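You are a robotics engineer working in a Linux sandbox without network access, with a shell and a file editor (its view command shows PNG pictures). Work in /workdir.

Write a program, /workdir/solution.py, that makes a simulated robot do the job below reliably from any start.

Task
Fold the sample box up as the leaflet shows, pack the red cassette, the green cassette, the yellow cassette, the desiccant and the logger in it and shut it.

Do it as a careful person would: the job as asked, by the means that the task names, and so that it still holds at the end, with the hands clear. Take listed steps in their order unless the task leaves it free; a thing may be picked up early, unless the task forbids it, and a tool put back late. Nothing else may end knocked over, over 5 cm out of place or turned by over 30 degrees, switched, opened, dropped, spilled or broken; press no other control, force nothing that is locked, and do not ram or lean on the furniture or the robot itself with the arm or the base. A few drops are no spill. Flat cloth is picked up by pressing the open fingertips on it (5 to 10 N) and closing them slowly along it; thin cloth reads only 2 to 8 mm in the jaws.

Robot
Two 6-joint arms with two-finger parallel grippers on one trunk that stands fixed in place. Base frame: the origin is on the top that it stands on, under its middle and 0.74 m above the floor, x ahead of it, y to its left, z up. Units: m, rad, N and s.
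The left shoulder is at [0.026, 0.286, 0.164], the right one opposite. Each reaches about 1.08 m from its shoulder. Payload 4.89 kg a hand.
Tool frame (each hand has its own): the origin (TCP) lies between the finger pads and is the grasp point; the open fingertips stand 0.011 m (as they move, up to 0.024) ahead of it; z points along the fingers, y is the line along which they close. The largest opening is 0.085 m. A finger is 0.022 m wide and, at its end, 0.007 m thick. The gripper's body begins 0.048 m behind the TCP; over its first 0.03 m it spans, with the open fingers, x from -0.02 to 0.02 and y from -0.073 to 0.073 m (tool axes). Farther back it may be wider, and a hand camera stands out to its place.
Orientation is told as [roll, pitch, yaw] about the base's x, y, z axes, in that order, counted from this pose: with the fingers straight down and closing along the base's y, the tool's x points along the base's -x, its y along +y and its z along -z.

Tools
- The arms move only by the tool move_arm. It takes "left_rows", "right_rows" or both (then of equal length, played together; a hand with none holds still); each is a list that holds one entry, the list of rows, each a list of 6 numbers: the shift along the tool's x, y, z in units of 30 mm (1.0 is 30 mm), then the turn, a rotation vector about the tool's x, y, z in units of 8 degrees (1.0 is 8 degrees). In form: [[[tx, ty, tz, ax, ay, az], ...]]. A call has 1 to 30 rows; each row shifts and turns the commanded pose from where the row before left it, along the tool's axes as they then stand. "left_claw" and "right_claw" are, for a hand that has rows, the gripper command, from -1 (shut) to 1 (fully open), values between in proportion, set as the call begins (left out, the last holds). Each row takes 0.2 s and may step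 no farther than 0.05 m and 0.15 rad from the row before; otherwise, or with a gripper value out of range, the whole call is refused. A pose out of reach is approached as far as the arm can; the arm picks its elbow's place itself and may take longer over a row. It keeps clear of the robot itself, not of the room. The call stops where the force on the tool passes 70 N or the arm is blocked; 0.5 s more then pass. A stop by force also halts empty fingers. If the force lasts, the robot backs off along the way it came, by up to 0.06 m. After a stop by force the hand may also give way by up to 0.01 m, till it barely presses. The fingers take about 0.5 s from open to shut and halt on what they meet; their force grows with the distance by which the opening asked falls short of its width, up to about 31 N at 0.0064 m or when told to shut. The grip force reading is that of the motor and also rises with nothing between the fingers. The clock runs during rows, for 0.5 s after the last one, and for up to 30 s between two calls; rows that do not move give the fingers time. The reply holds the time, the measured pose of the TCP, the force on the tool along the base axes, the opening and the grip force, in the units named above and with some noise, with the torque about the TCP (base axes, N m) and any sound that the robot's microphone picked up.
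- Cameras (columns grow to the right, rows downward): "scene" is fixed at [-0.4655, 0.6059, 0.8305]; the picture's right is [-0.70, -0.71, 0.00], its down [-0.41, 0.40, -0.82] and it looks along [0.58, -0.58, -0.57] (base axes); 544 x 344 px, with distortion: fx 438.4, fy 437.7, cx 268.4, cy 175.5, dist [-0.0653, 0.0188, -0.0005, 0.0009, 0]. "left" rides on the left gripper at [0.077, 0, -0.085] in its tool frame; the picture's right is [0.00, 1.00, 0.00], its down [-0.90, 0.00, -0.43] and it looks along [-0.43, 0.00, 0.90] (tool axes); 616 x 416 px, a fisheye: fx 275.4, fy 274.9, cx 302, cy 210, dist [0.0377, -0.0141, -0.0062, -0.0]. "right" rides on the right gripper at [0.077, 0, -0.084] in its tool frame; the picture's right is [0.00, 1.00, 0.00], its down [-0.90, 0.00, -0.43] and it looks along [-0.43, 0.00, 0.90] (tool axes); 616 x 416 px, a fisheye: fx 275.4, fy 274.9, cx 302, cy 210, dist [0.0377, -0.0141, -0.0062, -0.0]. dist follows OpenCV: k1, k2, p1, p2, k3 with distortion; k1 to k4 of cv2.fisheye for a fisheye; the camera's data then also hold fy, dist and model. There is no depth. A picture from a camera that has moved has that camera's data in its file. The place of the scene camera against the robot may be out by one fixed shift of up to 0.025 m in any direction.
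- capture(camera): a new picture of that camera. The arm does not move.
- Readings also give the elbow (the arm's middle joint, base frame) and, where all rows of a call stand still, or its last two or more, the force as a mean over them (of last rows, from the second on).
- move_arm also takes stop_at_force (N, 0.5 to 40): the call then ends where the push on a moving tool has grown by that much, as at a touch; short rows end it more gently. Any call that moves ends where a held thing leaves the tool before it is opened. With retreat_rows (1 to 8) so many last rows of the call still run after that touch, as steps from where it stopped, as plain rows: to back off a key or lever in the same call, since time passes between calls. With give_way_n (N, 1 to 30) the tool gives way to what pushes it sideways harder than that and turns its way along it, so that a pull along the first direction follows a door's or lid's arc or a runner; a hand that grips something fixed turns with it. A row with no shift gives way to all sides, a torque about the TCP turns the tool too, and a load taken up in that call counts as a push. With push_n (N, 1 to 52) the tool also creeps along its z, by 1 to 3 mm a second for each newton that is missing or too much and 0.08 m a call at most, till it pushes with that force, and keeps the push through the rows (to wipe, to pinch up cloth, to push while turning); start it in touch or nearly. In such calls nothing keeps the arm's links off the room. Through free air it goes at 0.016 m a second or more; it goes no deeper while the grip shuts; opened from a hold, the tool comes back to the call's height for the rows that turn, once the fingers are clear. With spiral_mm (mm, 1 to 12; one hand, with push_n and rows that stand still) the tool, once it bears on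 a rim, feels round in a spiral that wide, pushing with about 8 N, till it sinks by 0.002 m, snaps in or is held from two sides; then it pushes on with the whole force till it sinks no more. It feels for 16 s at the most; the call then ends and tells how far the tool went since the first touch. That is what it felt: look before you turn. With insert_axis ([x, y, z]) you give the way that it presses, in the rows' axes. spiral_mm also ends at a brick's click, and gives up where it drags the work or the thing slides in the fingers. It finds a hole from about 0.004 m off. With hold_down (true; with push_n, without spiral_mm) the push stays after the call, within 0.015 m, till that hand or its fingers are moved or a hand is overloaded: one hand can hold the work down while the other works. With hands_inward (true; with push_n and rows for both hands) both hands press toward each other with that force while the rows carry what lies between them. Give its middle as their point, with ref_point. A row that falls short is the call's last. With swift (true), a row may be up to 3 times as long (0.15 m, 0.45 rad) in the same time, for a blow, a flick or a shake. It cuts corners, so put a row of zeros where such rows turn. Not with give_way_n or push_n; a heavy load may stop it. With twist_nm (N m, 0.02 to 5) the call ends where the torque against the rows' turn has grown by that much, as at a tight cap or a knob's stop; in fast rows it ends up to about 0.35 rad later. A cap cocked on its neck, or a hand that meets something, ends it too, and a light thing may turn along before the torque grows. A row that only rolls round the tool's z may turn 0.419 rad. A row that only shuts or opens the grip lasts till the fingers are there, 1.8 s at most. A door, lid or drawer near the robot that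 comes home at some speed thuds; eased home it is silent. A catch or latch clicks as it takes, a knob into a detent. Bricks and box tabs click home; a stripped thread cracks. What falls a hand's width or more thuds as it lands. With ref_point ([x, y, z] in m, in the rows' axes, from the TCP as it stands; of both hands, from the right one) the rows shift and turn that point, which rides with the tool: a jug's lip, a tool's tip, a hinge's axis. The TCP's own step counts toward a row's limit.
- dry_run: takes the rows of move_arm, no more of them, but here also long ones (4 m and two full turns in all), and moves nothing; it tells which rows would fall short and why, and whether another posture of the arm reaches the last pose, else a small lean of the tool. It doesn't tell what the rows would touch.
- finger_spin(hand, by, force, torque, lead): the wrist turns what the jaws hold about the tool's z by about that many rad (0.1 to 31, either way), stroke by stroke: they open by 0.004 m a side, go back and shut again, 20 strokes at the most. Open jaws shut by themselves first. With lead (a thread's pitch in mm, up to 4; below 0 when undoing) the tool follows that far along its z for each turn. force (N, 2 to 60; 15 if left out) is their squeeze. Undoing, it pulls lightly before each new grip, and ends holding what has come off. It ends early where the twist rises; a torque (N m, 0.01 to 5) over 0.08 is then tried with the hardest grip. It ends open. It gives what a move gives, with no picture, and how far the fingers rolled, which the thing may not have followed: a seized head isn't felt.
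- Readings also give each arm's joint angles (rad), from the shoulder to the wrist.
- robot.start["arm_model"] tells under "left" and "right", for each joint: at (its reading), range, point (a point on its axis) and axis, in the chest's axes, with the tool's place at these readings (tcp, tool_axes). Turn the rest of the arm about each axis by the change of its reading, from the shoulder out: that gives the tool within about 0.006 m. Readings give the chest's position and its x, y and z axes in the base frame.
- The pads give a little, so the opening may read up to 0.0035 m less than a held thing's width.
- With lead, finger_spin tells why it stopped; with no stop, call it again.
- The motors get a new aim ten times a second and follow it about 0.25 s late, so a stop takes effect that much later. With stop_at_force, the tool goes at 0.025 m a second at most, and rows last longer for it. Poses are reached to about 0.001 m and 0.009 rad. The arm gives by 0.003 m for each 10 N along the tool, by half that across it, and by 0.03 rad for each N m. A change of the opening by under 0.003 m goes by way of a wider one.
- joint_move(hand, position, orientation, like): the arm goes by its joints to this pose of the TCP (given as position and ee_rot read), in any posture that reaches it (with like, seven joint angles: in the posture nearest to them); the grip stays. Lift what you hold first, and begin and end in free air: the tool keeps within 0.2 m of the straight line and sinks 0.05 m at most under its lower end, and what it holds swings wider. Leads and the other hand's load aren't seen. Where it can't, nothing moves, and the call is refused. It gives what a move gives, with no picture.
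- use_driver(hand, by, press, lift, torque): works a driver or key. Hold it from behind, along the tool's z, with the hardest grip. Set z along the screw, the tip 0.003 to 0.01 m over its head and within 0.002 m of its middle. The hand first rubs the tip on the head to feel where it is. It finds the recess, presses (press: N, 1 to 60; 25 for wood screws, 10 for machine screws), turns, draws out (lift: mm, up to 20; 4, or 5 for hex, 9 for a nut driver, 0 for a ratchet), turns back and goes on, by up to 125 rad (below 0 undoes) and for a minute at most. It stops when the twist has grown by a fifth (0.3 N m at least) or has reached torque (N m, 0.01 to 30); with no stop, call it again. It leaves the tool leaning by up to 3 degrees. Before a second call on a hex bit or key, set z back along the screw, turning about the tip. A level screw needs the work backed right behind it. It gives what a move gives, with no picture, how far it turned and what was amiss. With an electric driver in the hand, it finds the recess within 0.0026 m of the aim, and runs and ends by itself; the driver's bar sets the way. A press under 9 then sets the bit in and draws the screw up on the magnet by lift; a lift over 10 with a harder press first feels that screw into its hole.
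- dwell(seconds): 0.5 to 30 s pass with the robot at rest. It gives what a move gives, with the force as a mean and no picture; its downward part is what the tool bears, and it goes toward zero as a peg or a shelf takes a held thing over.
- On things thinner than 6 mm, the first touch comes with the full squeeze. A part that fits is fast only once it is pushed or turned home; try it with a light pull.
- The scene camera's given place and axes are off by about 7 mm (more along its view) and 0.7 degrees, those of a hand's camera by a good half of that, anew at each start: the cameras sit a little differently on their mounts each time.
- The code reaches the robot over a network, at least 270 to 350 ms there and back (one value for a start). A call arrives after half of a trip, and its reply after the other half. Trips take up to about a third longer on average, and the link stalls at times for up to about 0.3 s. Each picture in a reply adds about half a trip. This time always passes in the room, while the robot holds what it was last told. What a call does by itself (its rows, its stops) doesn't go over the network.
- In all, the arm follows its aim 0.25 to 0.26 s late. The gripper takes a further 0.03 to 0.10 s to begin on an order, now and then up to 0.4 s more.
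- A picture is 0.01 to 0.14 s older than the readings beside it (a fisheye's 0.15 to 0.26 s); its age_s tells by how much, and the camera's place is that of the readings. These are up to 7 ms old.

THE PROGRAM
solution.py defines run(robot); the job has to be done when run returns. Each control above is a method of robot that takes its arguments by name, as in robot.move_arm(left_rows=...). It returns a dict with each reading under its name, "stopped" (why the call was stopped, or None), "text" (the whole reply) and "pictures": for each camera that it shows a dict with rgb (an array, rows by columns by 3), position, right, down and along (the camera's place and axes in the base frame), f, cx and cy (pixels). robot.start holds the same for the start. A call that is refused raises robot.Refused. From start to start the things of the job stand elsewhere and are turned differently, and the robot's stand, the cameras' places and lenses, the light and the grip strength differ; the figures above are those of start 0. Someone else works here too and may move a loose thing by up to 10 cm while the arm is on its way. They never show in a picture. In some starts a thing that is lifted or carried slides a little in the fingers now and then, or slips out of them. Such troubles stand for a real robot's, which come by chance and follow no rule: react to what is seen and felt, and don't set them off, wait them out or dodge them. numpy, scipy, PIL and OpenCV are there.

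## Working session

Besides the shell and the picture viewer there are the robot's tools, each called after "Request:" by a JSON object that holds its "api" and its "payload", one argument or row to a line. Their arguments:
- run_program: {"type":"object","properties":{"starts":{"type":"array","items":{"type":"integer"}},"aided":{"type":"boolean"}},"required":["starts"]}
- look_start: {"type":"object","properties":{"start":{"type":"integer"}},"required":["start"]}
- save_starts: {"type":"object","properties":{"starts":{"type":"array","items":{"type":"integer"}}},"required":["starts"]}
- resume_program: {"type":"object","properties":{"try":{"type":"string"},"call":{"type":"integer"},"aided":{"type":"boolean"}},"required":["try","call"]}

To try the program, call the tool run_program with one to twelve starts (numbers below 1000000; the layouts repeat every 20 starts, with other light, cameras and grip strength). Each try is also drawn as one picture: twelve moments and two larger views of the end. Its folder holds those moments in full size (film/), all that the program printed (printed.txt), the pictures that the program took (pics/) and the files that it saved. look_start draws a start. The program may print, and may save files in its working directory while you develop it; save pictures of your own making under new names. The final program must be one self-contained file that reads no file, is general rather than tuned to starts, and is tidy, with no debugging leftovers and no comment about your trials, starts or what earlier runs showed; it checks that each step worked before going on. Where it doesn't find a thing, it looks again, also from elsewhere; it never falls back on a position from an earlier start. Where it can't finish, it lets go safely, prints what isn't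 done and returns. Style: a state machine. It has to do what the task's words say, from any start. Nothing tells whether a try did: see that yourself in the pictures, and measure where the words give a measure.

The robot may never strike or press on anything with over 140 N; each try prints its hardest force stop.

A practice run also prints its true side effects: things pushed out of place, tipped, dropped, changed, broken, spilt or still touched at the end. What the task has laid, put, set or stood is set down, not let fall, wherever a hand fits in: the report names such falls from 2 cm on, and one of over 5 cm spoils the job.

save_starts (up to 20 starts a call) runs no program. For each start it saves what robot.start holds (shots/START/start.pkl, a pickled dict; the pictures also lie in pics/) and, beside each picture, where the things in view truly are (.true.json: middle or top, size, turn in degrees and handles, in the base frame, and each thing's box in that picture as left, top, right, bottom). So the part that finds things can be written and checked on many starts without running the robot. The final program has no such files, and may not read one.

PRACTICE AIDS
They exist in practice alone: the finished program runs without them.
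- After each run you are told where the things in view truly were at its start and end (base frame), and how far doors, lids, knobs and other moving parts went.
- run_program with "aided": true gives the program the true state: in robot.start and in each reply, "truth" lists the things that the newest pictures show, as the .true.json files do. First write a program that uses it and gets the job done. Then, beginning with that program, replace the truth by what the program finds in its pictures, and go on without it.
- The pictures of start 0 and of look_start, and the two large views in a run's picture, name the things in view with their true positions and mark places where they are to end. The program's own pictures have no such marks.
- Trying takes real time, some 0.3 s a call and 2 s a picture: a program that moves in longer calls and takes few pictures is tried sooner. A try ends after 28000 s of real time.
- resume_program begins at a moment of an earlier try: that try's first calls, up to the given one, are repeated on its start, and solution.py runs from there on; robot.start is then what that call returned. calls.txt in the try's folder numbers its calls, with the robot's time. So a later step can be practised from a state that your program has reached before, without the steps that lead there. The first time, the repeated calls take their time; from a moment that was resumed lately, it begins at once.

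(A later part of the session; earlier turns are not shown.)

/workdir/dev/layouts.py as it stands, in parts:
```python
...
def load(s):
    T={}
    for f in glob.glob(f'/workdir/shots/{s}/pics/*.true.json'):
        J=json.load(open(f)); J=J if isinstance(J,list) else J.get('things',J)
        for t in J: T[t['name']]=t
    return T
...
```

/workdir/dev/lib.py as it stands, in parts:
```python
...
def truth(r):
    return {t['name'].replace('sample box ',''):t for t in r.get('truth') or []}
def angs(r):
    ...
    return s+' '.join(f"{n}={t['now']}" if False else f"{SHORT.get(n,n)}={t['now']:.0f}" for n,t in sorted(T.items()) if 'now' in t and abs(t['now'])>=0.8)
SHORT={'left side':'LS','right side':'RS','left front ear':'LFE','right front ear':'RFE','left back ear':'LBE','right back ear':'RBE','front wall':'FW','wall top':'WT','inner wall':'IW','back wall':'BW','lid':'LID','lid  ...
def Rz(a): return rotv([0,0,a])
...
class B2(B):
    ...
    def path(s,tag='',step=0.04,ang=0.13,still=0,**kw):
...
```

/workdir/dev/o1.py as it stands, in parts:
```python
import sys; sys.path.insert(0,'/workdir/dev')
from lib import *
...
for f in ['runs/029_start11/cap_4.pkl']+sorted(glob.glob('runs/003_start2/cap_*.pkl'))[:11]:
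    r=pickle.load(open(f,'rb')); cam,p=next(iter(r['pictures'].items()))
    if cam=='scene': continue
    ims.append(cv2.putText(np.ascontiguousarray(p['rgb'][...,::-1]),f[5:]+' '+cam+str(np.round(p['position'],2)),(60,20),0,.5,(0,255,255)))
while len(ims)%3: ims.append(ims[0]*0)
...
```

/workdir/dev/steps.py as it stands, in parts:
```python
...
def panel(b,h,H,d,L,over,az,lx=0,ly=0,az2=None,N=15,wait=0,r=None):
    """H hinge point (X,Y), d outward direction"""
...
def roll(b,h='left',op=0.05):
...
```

View /workdir/v/a.png

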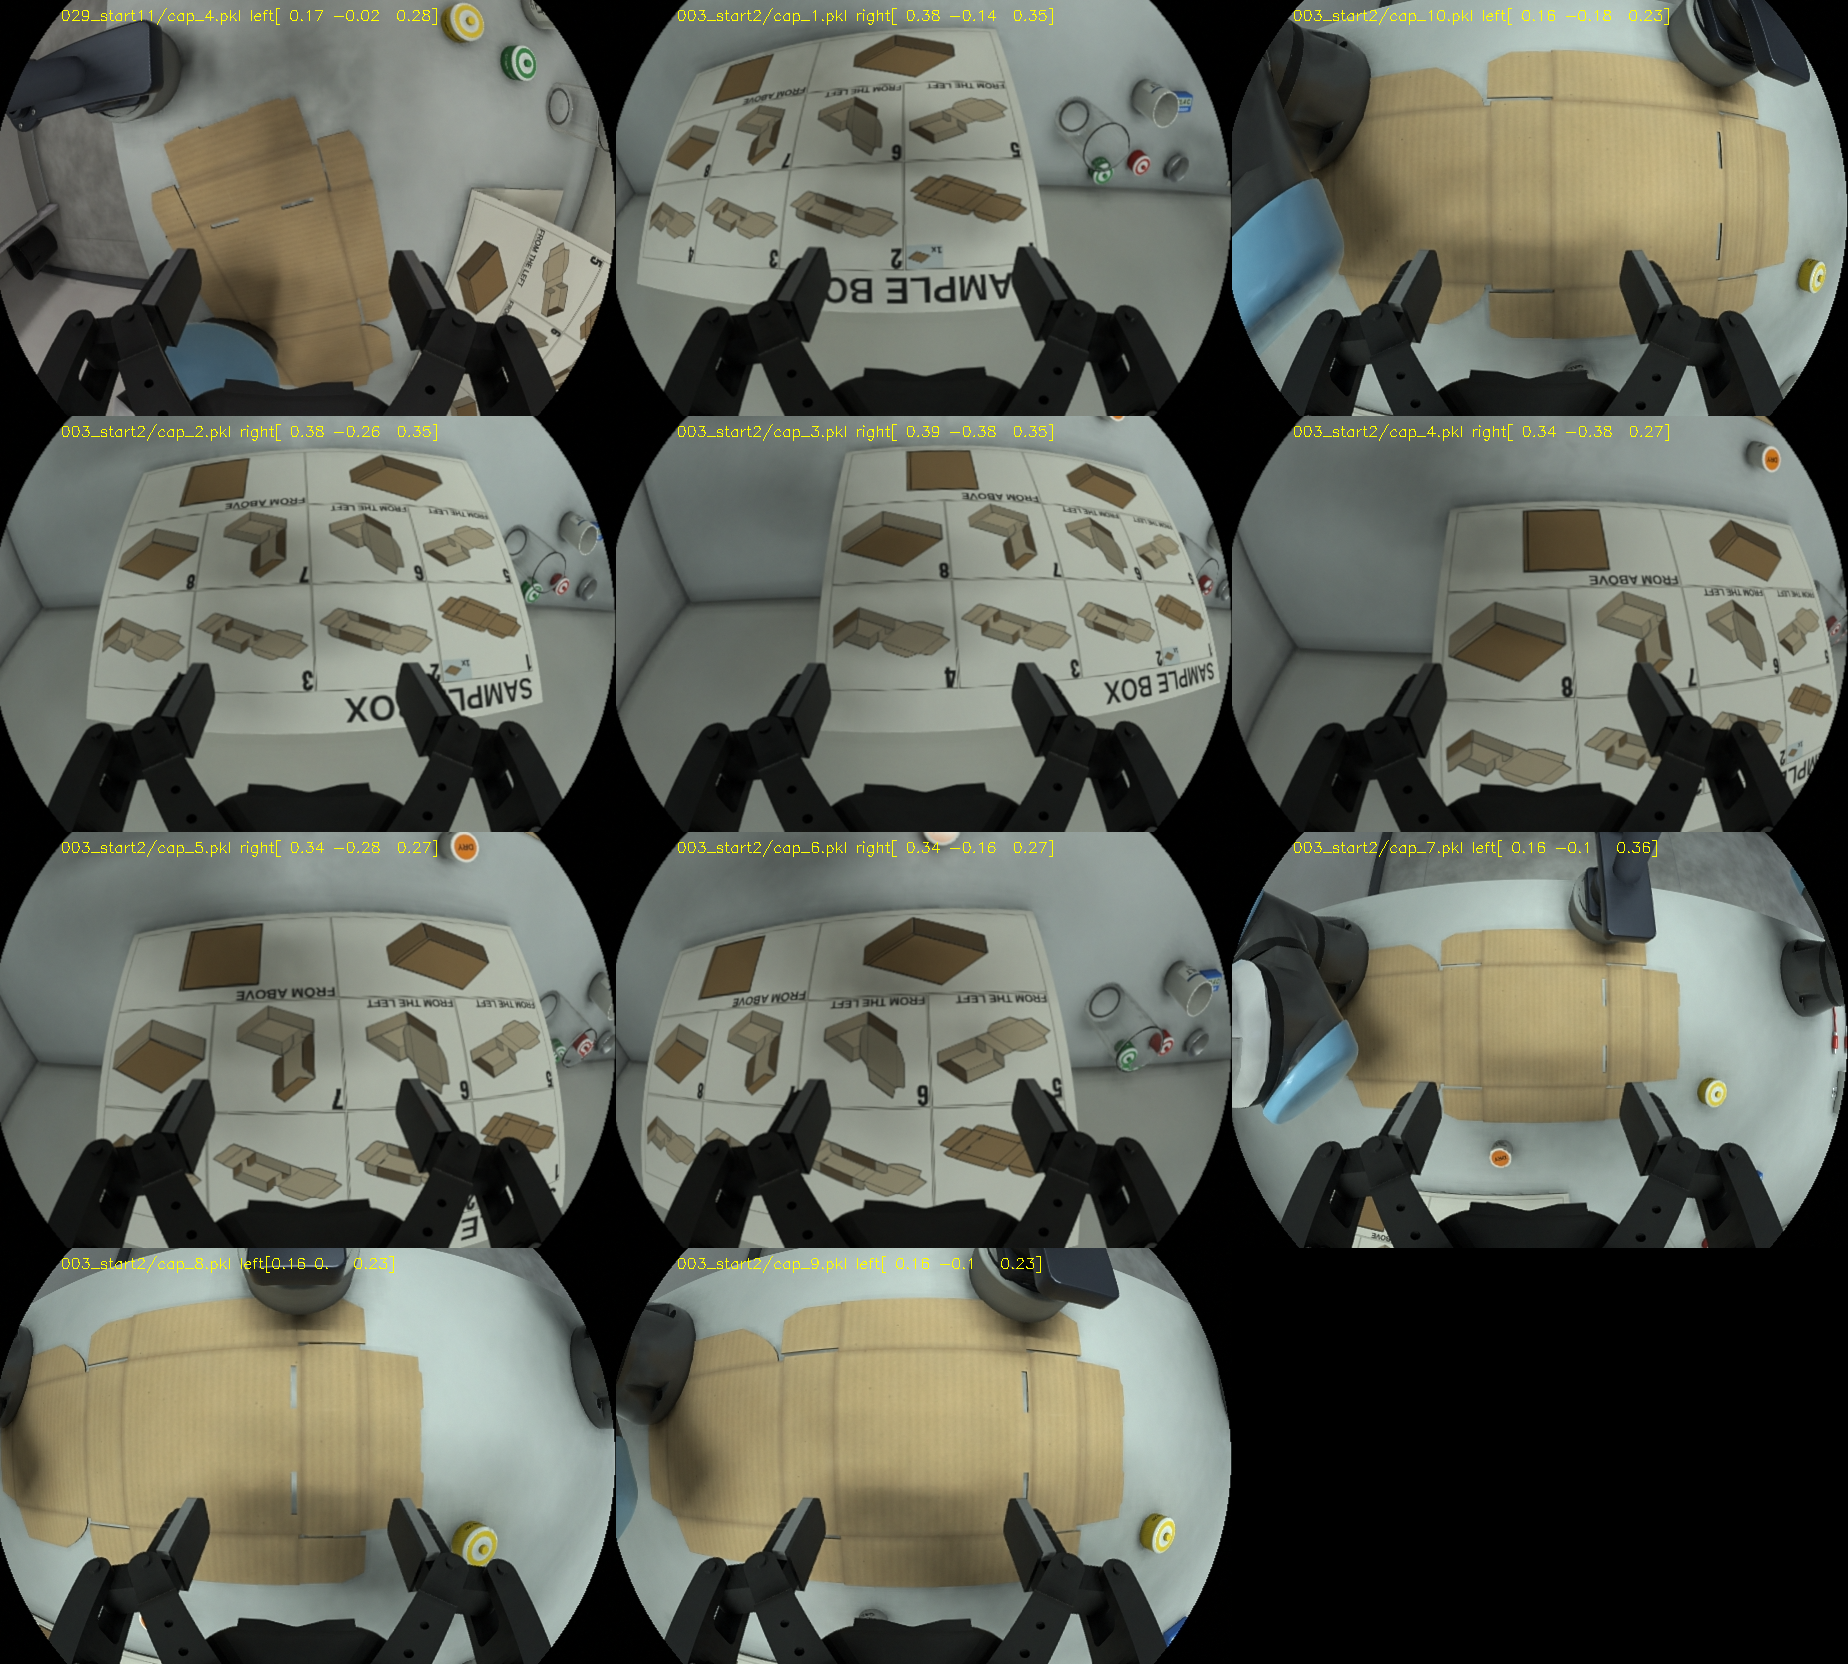

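```bash
mkdir -p /workdir/src && cd /workdir/src && cat > a_geom.py <<'EOF'
"""Fold a mailer box from its flat blank, pack five things in it and shut it.

The job is a state machine (class Job).  Each state acts, looks at what it did and names the next state.
The box is found by fitting the outline of a hinged model to the hand cameras' pictures.
Box frame: origin in the middle of the floor, Y toward the front wall, X toward the left side, z up.
Lengths are in m; angles are in degrees unless they are a yaw, which is in rad.
"""
import cv2
import numpy as np
from scipy import ndimage
from scipy.spatial.transform import Rotation

HANDS = ('left', 'right')
UP = np.array([0., 0., 1.])


# ---------------------------------------------------------------- geometry

def turn(vector):
    return Rotation.from_rotvec(np.asarray(vector, float)).as_matrix()


def yawed(yaw):
    c, s = np.cos(yaw), np.sin(yaw)
    return np.array([[c, -s, 0], [s, c, 0], [0, 0, 1.]])


def wrap(yaw):
    return (yaw + np.pi) % (2 * np.pi) - np.pi


def polar(radius, angle):
    return radius * np.array([np.cos(np.radians(angle)), np.sin(np.radians(angle))])


def tool_axes(roll_pitch_yaw):
    return Rotation.from_euler('xyz', roll_pitch_yaw).as_matrix() @ np.diag([-1., 1., -1.])


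def attitude(azimuth, lean_x=0., lean_y=0.):
    """Fingers down, the camera on the side of azimuth, the hand's body leaning toward +x and +y."""
    return turn(np.radians([-lean_y, lean_x, 0])) @ tool_axes([0, 0, np.radians(azimuth) - np.pi])


def tip_ahead(opening):
    """How far the fingertips stand ahead of the TCP; they swing on parallel links."""
    across = 0.037 - (0.085 - np.clip(opening, 0, 0.085)) / 2
    return 0.011 + np.sqrt(0.05745 ** 2 - across ** 2) - 0.04395


EOF
cat > b_model.py <<'EOF'
# ---------------------------------------------------------------- the box's model

CARD = 0.003
SIDE_X, END_Y, EAR_Y, WALL = 0.0815, 0.0865, 0.0835, 0.052
SIDE_LENGTH, FRONT_LENGTH, LID_LENGTH, FLAP_LENGTH = 0.05, 0.1045, 0.163, 0.04
WING_X, WING_LENGTH, LID_Y, FLAP_Y = 0.077, 0.04, -0.137, -0.3
SIDES = {'left': 1, 'right': -1}


def cut_pattern():
    """name: (parent, a point of the crease, the way out from the crease, outline), all on the flat blank."""
    def whole(half):
        return half + [(-x, y) for x, y in half[::-1]]

    panels = {
        'floor': (None, None, None, whole([(SIDE_X, -END_Y), (SIDE_X, END_Y)])),
        'front wall': ('floor', (0, END_Y), (0, 1), whole([(SIDE_X, END_Y), (SIDE_X, 0.137)])),
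        'wall top': ('front wall', (0, 0.137), (0, 1), whole([(0.079, 0.137), (0.079, 0.143)])),
        'inner wall': ('wall top', (0, 0.143), (0, 1), whole([(0.079, 0.143), (0.079, 0.191), (0.062, 0.191), (0.06, 0.194), (0.028, 0.194), (0.026, 0.191)])),
        'back wall': ('floor', (0, -END_Y), (0, -1), whole([(SIDE_X, -END_Y), (SIDE_X, LID_Y)])),
        'lid': ('back wall', (0, LID_Y), (0, -1), whole([(WING_X, LID_Y), (WING_X, FLAP_Y)])),
        'flap': ('lid', (0, FLAP_Y), (0, -1), whole([(0.072, FLAP_Y), (0.062, -0.34)])),
    }
    side = [(SIDE_X, -EAR_Y), (0.1315, -EAR_Y), (0.1315, EAR_Y), (SIDE_X, EAR_Y)]
    ear = [(0.0835, EAR_Y), (0.129, EAR_Y), (0.129, 0.125), (0.115, 0.1415), (0.0835, 0.1415)]
    wing = [(WING_X, -0.142), (0.117, -0.187), (0.117, -0.277), (WING_X, -0.294)]
    for name, s in SIDES.items():
        panels[f'{name} side'] = ('floor', (s * SIDE_X, 0), (s, 0), [(s * x, y) for x, y in side])
        panels[f'{name} wing'] = ('lid', (s * WING_X, 0), (s, 0), [(s * x, y) for x, y in wing])
        for end, e in (('front', 1), ('back', -1)):
            panels[f'{name} {end} ear'] = (f'{name} side', (0, e * EAR_Y), (0, e), [(s * x, e * y) for x, y in ear])
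    return panels


def rim(outline, spacing=0.006):
    """Points round an outline, corners included, and the outline's direction at each (zero at corners)."""
    points, directions = [], []
    for a, b in zip(np.array(outline, float), np.roll(outline, -1, axis=0)):
        length = np.linalg.norm(b - a)
        count = max(2, round(length / spacing))
        points += [a + (b - a) * k / count for k in range(count)]
        directions += [(b - a) / length * (k > 0) for k in range(count)]
    return np.pad(points, ((0, 0), (0, 1))), np.pad(directions, ((0, 0), (0, 1)))


PANELS = cut_pattern()
HINGES = [name for name in PANELS if name != 'floor']
RIMS = {name: rim(panel[3]) for name, panel in PANELS.items()}


def place_panels(box):
    """Turn and shift of each panel for a box: a dict of x, y, yaw, tilt and the hinges' angles."""
    tilted = turn([np.radians(box['tilt']), 0, 0])
    pivot = np.array([0, -END_Y, 0])
    R = yawed(box['yaw'])
    placed = {'floor': (R @ tilted, np.array([box['x'], box['y'], 0]) + R @ (pivot - tilted @ pivot))}
    for name in HINGES:
        parent, point, out, _ = PANELS[name]
        R, t = placed[parent]
        c, s = np.cos(np.radians(box[name])), np.sin(np.radians(box[name]))
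        out = np.array([*out, 0.])
        fold = np.eye(3) + (c - 1) * (np.outer(out, out) + np.outer(UP, UP)) + s * (np.outer(UP, out) - np.outer(out, UP))
        point = np.array([*point, CARD / 2])
        placed[name] = (R @ fold, t + R @ (point - fold @ point))
    return placed


def rim_points(box):
    """All rim points in the base frame, as [under face, upper face], and the rims' directions."""
    placed = place_panels(box)
    under, upper, along = [], [], []
    for name, (points, directions) in RIMS.items():
        R, t = placed[name]
        under.append(points @ R.T + t)
        upper.append(under[-1] + CARD * R[:, 2])
        along.append(directions @ R.T)
    return np.array([np.vstack(under), np.vstack(upper)]), np.vstack(along)


def flat_box(x=0., y=0., yaw=0.):
    return {'x': x, 'y': y, 'yaw': yaw, 'tilt': 0., **{name: 0. for name in HINGES}}


EOF
cat > c_vision.py <<'EOF'
# ---------------------------------------------------------------- vision

class View:
    """A picture of a hand camera, white-balanced on the table, with the camera's pose corrected by its mount."""

    def __init__(self, hand, picture, mount):
        self.hand, self.picture = hand, picture
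        self.set_mount(mount)
        rgb = picture['rgb'].astype(np.float32)
        soft = cv2.GaussianBlur(rgb, (0, 0), 0.8) + 4
        red, blue = np.log(soft[..., 0] / soft[..., 1]), np.log(soft[..., 2] / soft[..., 1])
        grey = soft[..., 1] > 0.4 * np.percentile(soft[..., 1], 90)
        cast = np.zeros(2)
        for width in (0.2, 0.12, 0.06):
            near = grey & (np.hypot(red - cast[0], blue - cast[1]) < width)
            if near.sum() > 100:
                cast = np.array([np.median(red[near]), np.median(blue[near])])
        gain = np.exp([-cast[0], 0, -cast[1]]).astype(np.float32)
        self.rgb = rgb * gain
        self.red, self.blue = red - cast[0], blue - cast[1]
        self.light = soft[..., 1] / np.median(soft[..., 1][near if near.any() else grey])
        self.warmth = self.rgb[..., 0] - self.rgb[..., 2]
        warm = self.red - self.blue
        self.card = (warm > 0.27) & (warm < 1.25) & (self.red > 0.05) & (self.red < 0.55) & (self.blue < -0.1) & (self.light > 0.1)
        self.table = (np.abs(warm) < 0.2) & (np.abs(self.red) < 0.15) & (self.light > 0.33)

    def set_mount(self, mount):
        """mount: shift (m) and turn (rad) of the camera, in its own axes."""
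        axes = np.column_stack([self.picture[k] for k in ('right', 'down', 'along')])
        self.position = np.asarray(self.picture['position']) + axes @ mount[:3]
        self.axes = axes @ turn(mount[3:])

    def bend(self, angle):
        k, a2 = self.picture['dist'], angle * angle
        return angle * (1 + a2 * (k[0] + a2 * (k[1] + a2 * (k[2] + a2 * k[3]))))

    def project(self, points):
        p = self.picture
        q = (np.asarray(points) - self.position) @ self.axes
        r = np.hypot(q[..., 0], q[..., 1]) + 1e-12
        angle = np.arctan2(r, q[..., 2])
        scale = (self.bend(np.minimum(angle, 1.3)) + np.maximum(angle - 1.3, 0)) / r
        return np.stack([q[..., 0] * scale * p['f'] + p['cx'], q[..., 1] * scale * p['fy'] + p['cy']], -1)

    @staticmethod
    def sample(image, pixels, smooth=False):
        maps = np.asarray(pixels, np.float32)
        return cv2.remap(np.asarray(image, np.float32), maps[..., 0], maps[..., 1], cv2.INTER_LINEAR if smooth else cv2.INTER_NEAREST)

    def silhouette(self, pixels):
        """The mask that the projected rim points cover."""
        mask = np.zeros(self.card.shape, np.uint8)
        fixed = np.round(pixels * 16).astype(np.int32)
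        first = 0
        for points, _ in RIMS.values():
            under, upper = fixed[:, first:first + len(points)]
            first += len(points)
            for face in (under, upper, (under + upper) // 2):
                cv2.fillPoly(mask, [face], 1, shift=4)
        return mask

    def mismatch(self, box):
        """How many pixels contradict the box: table where it would be, card where it would not."""
        mask = self.silhouette(self.project(rim_points(box)[0])) > 0
        return np.count_nonzero(mask & self.table) + np.count_nonzero(~mask & self.card)

    def edges(self, box, reach):
        """Match the box's silhouette with card-to-table edges within reach (px) along its normals.

        Returns the faces and indices of the matched rim points, their normals, the edges' places along
        those normals, and how many silhouette points were neither hidden nor out of the picture.
        """
        points, along = rim_points(box)
        pixels = self.project(points)
        mask = self.silhouette(pixels)
        tangent = self.project(points[0] + 0.001 * along) - pixels[0]
        length = np.linalg.norm(tangent, axis=1)
        normal = tangent[:, ::-1] * [1, -1] / (length[:, None] + 1e-9)
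        found = []
        for n in (normal, -normal):
            face = np.argmax((pixels * n).sum(-1), axis=0)
            start = pixels[face, np.arange(len(n))]
            cover = self.sample(mask, start[:, None] + n[:, None] * np.array([-3, -1.5, 2, 3.5, 5])[:, None])
            index = np.flatnonzero((cover[:, :2].min(1) > 0) & (cover[:, 2:].max(1) == 0) & (length > 0.1))
            found.append((face[index], index, n[index], start[index]))
        face, index, normal, start = (np.concatenate(part) for part in zip(*found))
        if len(index) == 0:
            return face, index, normal, np.zeros(0), 0
        steps = np.arange(-reach - 3, reach + 3.1, 0.5)
        line = start[:, None] + normal[:, None] * steps[:, None]
        card, table = self.sample(self.card, line) > 0, self.sample(self.table, line) > 0
        warmth = self.sample(self.warmth, line, smooth=True)
        inner, outer = warmth[:, 1:-11], warmth[:, 11:-1]
        drop = np.where(card[:, 1:-11] & table[:, 11:-1] & table[:, 12:], warmth[:, 4:-8] - warmth[:, 8:-4], 0)
        peak = (drop > 6) & (drop >= ndimage.maximum_filter1d(drop, 9, axis=1))
        at = np.argmin(np.where(peak, np.abs(steps[6:-6]), 1e9), axis=1)
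        row = np.arange(len(at))
        high, low = inner[row, at], outer[row, at]
        share = (warmth[row[:, None], at[:, None] + np.arange(2, 11)] - low[:, None]) / np.maximum(high - low, 1)[:, None]
        offset = steps[at + 2] - 0.25 + 0.5 * np.clip(share, 0, 1).sum(1)
        ok = peak[row, at]
        middle = len(steps) // 2
        plain = (card | table)[:, [middle - 6, middle + 6]].all(1)
        place = (start * normal).sum(1) + offset
        return face[ok], index[ok], normal[ok], place[ok], np.count_nonzero(plain | ok)


def fit_box(views, box, spreads, mounts=None, reaches=(14, 9, 6, 4, 3)):
    """Fit the entries of box that spreads names, each held to its first value by its spread.

    With mounts (a dict by hand) the cameras' mounts are fitted too, in place.
    Returns the box, the share of its visible silhouette that was matched and the entries' standard errors.
    """
    names = list(spreads)
    hands = sorted({view.hand for view in views}) if mounts else []
    scale = np.array([spreads[name] for name in names] + ([0.004] * 3 + [0.007] * 3) * len(hands))
    first = np.array([box[name] for name in names] + [0.] * 6 * len(hands))
    x = (np.concatenate([first[:len(names)]] + [mounts[hand] for hand in hands]) - first) / scale

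    def unpack(x):
        values = first + x * scale
        for k, hand in enumerate(hands):
            mounts[hand] = values[len(names) + 6 * k:][:6]
        for view in views if hands else []:
            view.set_mount(mounts[view.hand])
        return {**box, **dict(zip(names, values))}

    def misses(x):
        points = rim_points(unpack(x))[0]
        return np.concatenate([(view.project(points[face, index]) * normal).sum(1) - place
                               for view, (face, index, normal, place, _) in zip(views, matches)])

    for reach in reaches:
        current = unpack(x)
        matches = [view.edges(current, reach) for view in views]
        miss = misses(x)
        slope = np.column_stack([(misses(x + 1e-3 * e) - miss) / 1e-3 for e in np.eye(len(x))])
        step = np.zeros(len(x))
        for width in np.array([1, 0.5, 0.25, 0.25, 0.25]) * reach:
            weight = 0.5 / (1 + ((miss + slope @ step) / width) ** 2) ** 2
            normal_matrix = slope.T @ (weight[:, None] * slope) + np.eye(len(x))
            step = -np.linalg.solve(normal_matrix, slope.T @ (weight * miss) + x)
        x = x + step
    matched = np.count_nonzero(np.abs(misses(x)) < 1.5)
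    errors = dict(zip(names, np.sqrt(np.diag(np.linalg.inv(normal_matrix))) * scale))
    return unpack(x), matched / max(sum(match[4] for match in matches), 30), errors


EOF
cat > ../dev/vt.py <<'EOF'
import sys,pickle,glob,time
sys.path.insert(0,'/workdir/dev')
exec(''.join(open(f).read() for f in sorted(glob.glob('/workdir/src/[a-c]_*.py'))))
np.set_printoptions(precision=4,suppress=True,linewidth=170)
TN={'left lid wing':'left wing','right lid wing':'right wing','lid flap':'flap'}
def tbox(truth,base=None):
    T={t['name'].replace('sample box ',''):t for t in truth}
    b=dict(base or flat_box())
    if 'sample box' in T:
        t=T['sample box']; b.update(x=t['centre'][0],y=t['centre'][1],yaw=wrap(np.radians(t['yaw']+180)),tilt=t['tilt'])
    for n,t in T.items():
        if 'now' in t: b[TN.get(n,n)]=t['now']
    return b
def loadv(f,mounts=None):
    r=pickle.load(open(f,'rb')); h,p=next(iter(r['pictures'].items()))
    return View(h,p,mounts[h] if mounts else np.zeros(6)),r.get('truth')
def draw(v,box,k=2,reach=4):
    im=cv2.resize(np.ascontiguousarray(v.picture['rgb'][...,::-1]),None,fx=k,fy=k,interpolation=cv2.INTER_CUBIC)
    P=v.project(rim_points(box)[0])
    for p in P[1]: cv2.circle(im,tuple(np.round(((p+.5)*k-.5)*16).astype(int)),8,(255,0,0),-1,shift=4)
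    f,i,n,pl,tot=v.edges(box,reach)
    for p,nn,l in zip(P[f,i],n,pl):
        e=l-p@nn; q=p+nn*e
        cv2.circle(im,tuple(np.round(((q+.5)*k-.5)*16).astype(int)),20,(0,255,0) if abs(e)<1.5 else (0,0,255),-1,shift=4)
    return im
def tile(ims,n,f='/workdir/v/a.png'):
    ims=list(ims)
    while len(ims)%n: ims.append(ims[0]*0)
    cv2.imwrite(f,np.vstack([np.hstack(ims[i:i+n]) for i in range(0,len(ims),n)]))
POSE={'x':.02,'y':.02,'yaw':.2}
EOF
cd /workdir && cat > dev/o2.py <<'EOF'
from vt import *
V=[loadv(f'/workdir/runs/003_start2/cap_{k}.pkl') for k in (7,8,9,10)]
b=tbox(V[0][1]); print(b['x'],b['y'],b['yaw']); V=[v for v,_ in V]
m={'left':np.zeros(6)}; t=time.time()
b,q,e=fit_box(V,b,POSE,m); print(b['x'],b['y'],b['yaw'],q,e,m,time.time()-t)
res=0.0003; xs=np.arange(-0.36,0.21,res); ys=np.arange(-0.145,0.145,res)
Y,X=np.meshgrid(xs,ys); P=np.stack([X,Y,0*X+0.003],-1)@yawed(b['yaw']).T+[b['x'],b['y'],0]
ims=[]
for v in (V[2],V[3]):
    im=np.ascontiguousarray(np.clip(View.sample(v.picture['rgb'],v.project(P),True),0,255).astype(np.uint8)[...,::-1])
    for n,p in PANELS.items():
        cv2.polylines(im,[np.round((np.array(p[3])[:,::-1]-[xs[0],ys[0]])/res).astype(np.int32)],True,(255,0,0),1)
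    ims.append(im)
tile(ims,1)
EOF
cd dev && python o2.py
```

```text
0.162 -0.084 0.0
0.1610366951612957 -0.08226053485263622 0.0006210291027823682 0.7935393258426966 {'x': np.float64(0.003976094435274855), 'y': np.float64(0.0039490347599536535), 'yaw': np.float64(0.0019348644744752856)} {'left': array([-0.0001,  0.0001, -0.0023, -0.0101,  0.0079,  0.0028])} 0.07063031196594238
```

View /workdir/v/a.png

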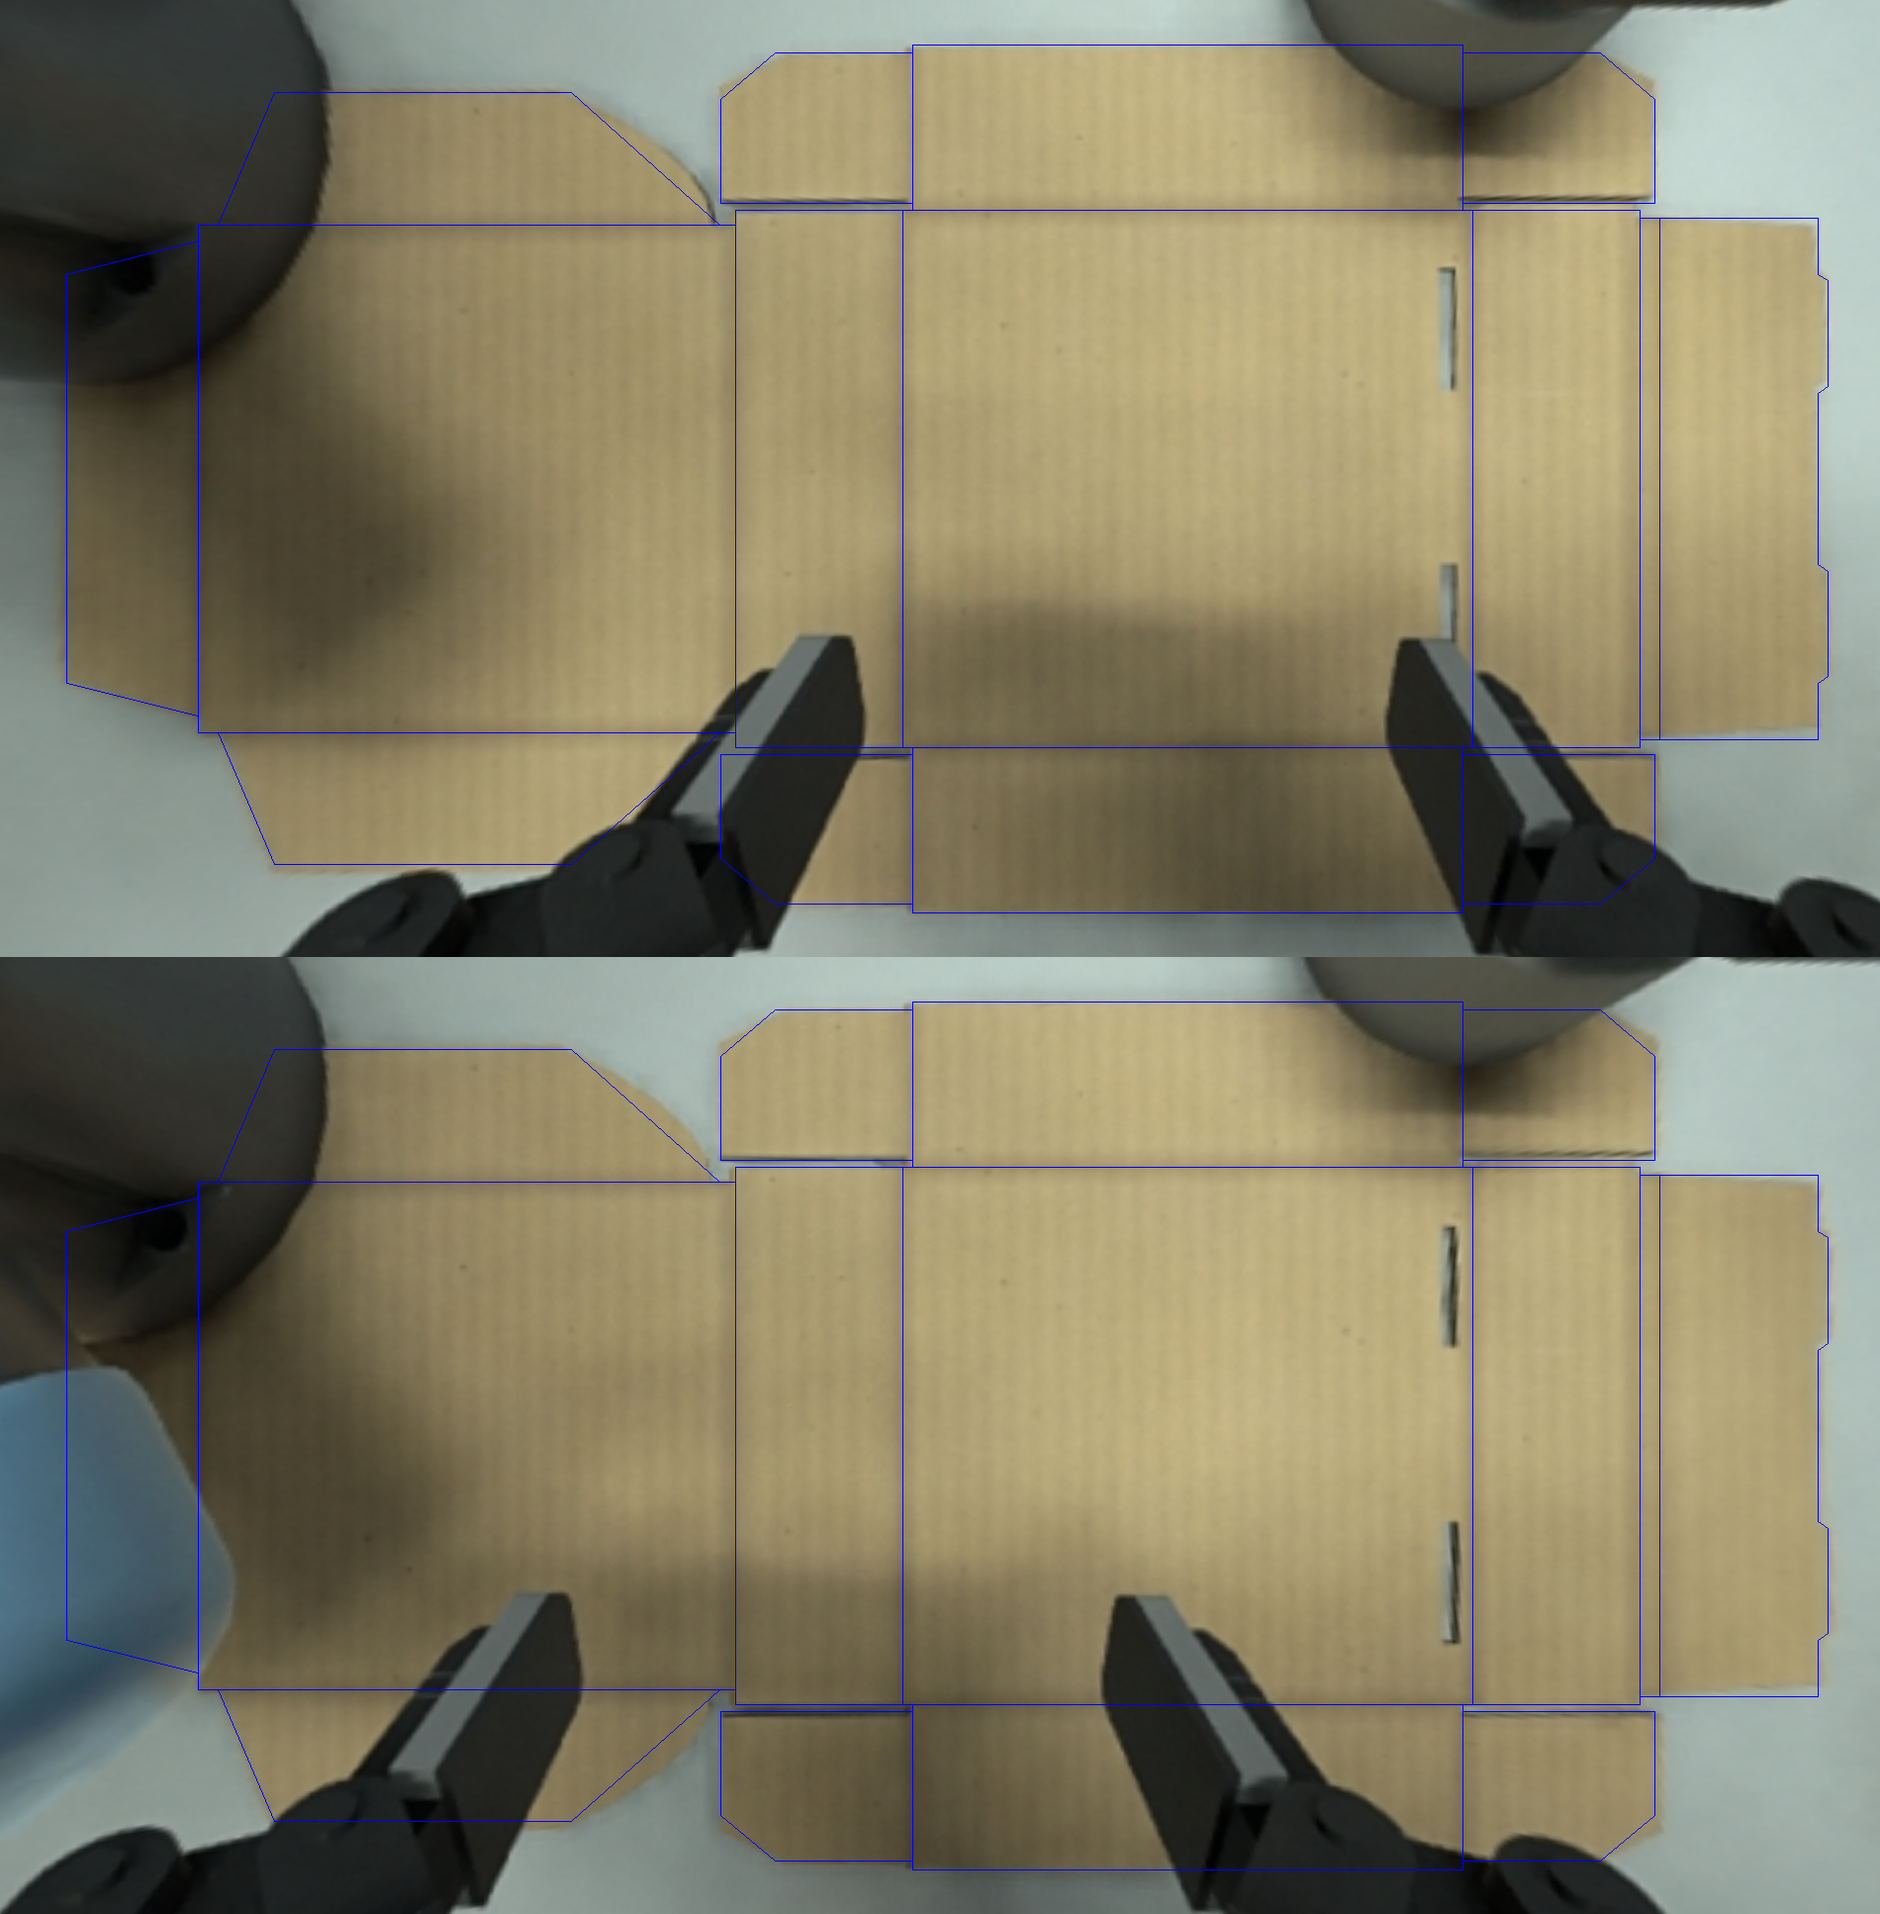

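```bash
cd /workdir && python - <<'EOF'
import re
s=open('src/b_model.py').read()
s=s.replace("(0.079, 0.143), (0.079, 0.191),","(0.079, 0.143), (0.0765, 0.191),")
s=s.replace("ear = [(0.0835, EAR_Y), (0.129, EAR_Y), (0.129, 0.125), (0.115, 0.1415), (0.0835, 0.1415)]","ear = [(0.0845, EAR_Y), (0.129, EAR_Y), (0.129, 0.1235), (0.12, 0.1415), (0.0845, 0.1415)]")
s=s.replace("wing = [(WING_X, -0.142), (0.117, -0.187),","wing = [(WING_X, -0.142), (0.089, -0.147), (0.101, -0.159), (0.11, -0.172), (0.117, -0.187),")
open('src/b_model.py','w').write(s)
EOF
cd dev && python - <<'EOF'
from layouts import *
I=['red cassette','green cassette','yellow cassette','desiccant','logger']
for s in range(20):
    T=load(s); out=[]
    for n in I:
        if n not in T: out.append(n[:3]+' ?'); continue
        c=np.array(T[n]['centre'][:2]); best=(9,'')
        for m,t in T.items():
            if m==n or 'box' in m or m=='leaflet' or 'size' not in t: continue
            d=np.linalg.norm(c-t['centre'][:2])-max(t['size'][:2])/2
            if d<best[0]: best=(d,m.split()[-1][:4] if m not in I else m[:3])
        out.append(f"{n[:3]}({c[0]:.2f},{c[1]:.2f}) {best[1]}{best[0]*1000:.0f}")
    b=T['sample box']; print(s,b['centre'][:2],(b['yaw'])%360-180,' '.join(out))
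EOF
python layouts.py
```

```text
0 [0.178, -0.197] -7.0 red(0.15,0.05) des46 gre(0.26,0.12) des80 yel(0.53,0.10) beak83 des(0.21,0.04) red40 log(0.32,0.23) gre109
1 [0.104, -0.228] 2.0 red(0.29,0.04) pot95 gre(0.53,0.11) yel65 yel(0.54,0.03) gre65 des(0.45,0.21) dish54 log(0.33,0.23) des100
2 [0.162, -0.084] 0.0 red(0.58,0.25) gre65 gre(0.60,0.17) red65 yel(0.26,0.17) pot177 des(0.34,-0.14) beak261 log(0.45,0.30) pot60
3 [0.064, -0.205] 25.0 red(0.36,0.28) des54 gre(0.54,0.10) dish99 yel(0.27,-0.07) beak161 des(0.36,0.21) red49 log(0.10,0.06) yel194
4 [0.066, -0.204] -45.0 red(0.12,0.13) log75 gre(0.40,0.33) dish52 yel(0.23,0.05) log106 des(0.24,-0.07) yel106 log(0.20,0.18) red82
5 [0.081, -0.169] 12.0 red(0.28,-0.01) yel132 gre(0.21,0.28) des98 yel(0.25,0.14) gre130 des(0.33,0.30) gre92 log(0.46,0.26) dish70
6 [0.204, -0.178] -1.0 red(0.38,-0.07) yel95 gre(0.57,0.10) beak83 yel(0.34,0.03) log84 des(0.23,0.14) log91 log(0.34,0.15) pot89
7 [0.178, -0.228] -7.0 red(0.36,0.28) pot158 gre(0.20,0.09) yel117 yel(0.16,0.22) gre117 des(0.43,-0.12) beak112 log(0.54,0.09) pot54
8 [0.102, -0.197] -33.0 red(0.18,0.08) yel57 gre(0.50,-0.08) beak44 yel(0.25,0.04) red57 des(0.34,0.05) pot61 log(0.22,0.26) red166
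9 [0.145, -0.22] -31.0 red(0.35,0.12) des64 gre(0.60,0.09) beak87 yel(0.15,0.20) red195 des(0.32,0.05) red59 log(0.48,0.27) dish67
10 [0.2, -0.25] -3.0 red(0.48,0.24) dish75 gre(0.30,0.19) des61 yel(0.27,-0.02) des123 des(0.30,0.11) gre56 log(0.56,0.14) pot70
11 [0.149, -0.244] 17.0 red(0.44,0.36) dish131 gre(0.42,0.03) yel65 yel(0.34,0.05) gre65 des(0.34,0.22) pot136 log(0.57,0.08) beak68
12 [0.093, -0.239] -14.0 red(0.38,0.26) log78 gre(0.51,0.06) pot71 yel(0.33,-0.02) pot93 des(0.55,-0.06) beak40 log(0.34,0.16) pot84
13 [0.191, -0.213] -6.0 red(0.40,0.07) log63 gre(0.23,0.19) log107 yel(0.38,0.24) log63 des(0.61,0.06) beak52 log(0.36,0.16) red70
14 [0.154, -0.231] -13.0 red(0.35,0.10) pot76 gre(0.49,-0.10) beak57 yel(0.41,0.22) pot87 des(0.36,-0.09) gre110 log(0.25,0.07) red91
15 [0.165, -0.211] -35.0 red(0.57,0.12) pot85 gre(0.35,0.28) yel79 yel(0.35,0.18) gre79 des(0.24,0.11) log58 log(0.16,0.09) des71
16 [0.1, -0.197] -34.0 red(0.42,0.29) dish80 gre(0.33,0.05) yel56 yel(0.32,-0.03) log55 des(0.24,0.22) pot149 log(0.24,0.00) yel63
17 [0.202, -0.196] 12.0 red(0.28,0.25) pot164 gre(0.38,0.03) beak101 yel(0.10,0.10) red215 des(0.61,-0.01) beak71 log(0.59,0.16) pot99
18 [0.177, -0.224] -24.0 red(0.38,0.09) pot50 gre(0.60,0.08) beak78 yel(0.25,0.08) red117 des(0.36,0.22) log70 log(0.46,0.25) des83
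19 [0.143, -0.179] -35.0 red(0.55,0.28) dish73 gre(0.21,0.33) yel102 yel(0.27,0.23) gre102 des(0.40,0.04) beak88 log(0.09,0.11) yel189
```

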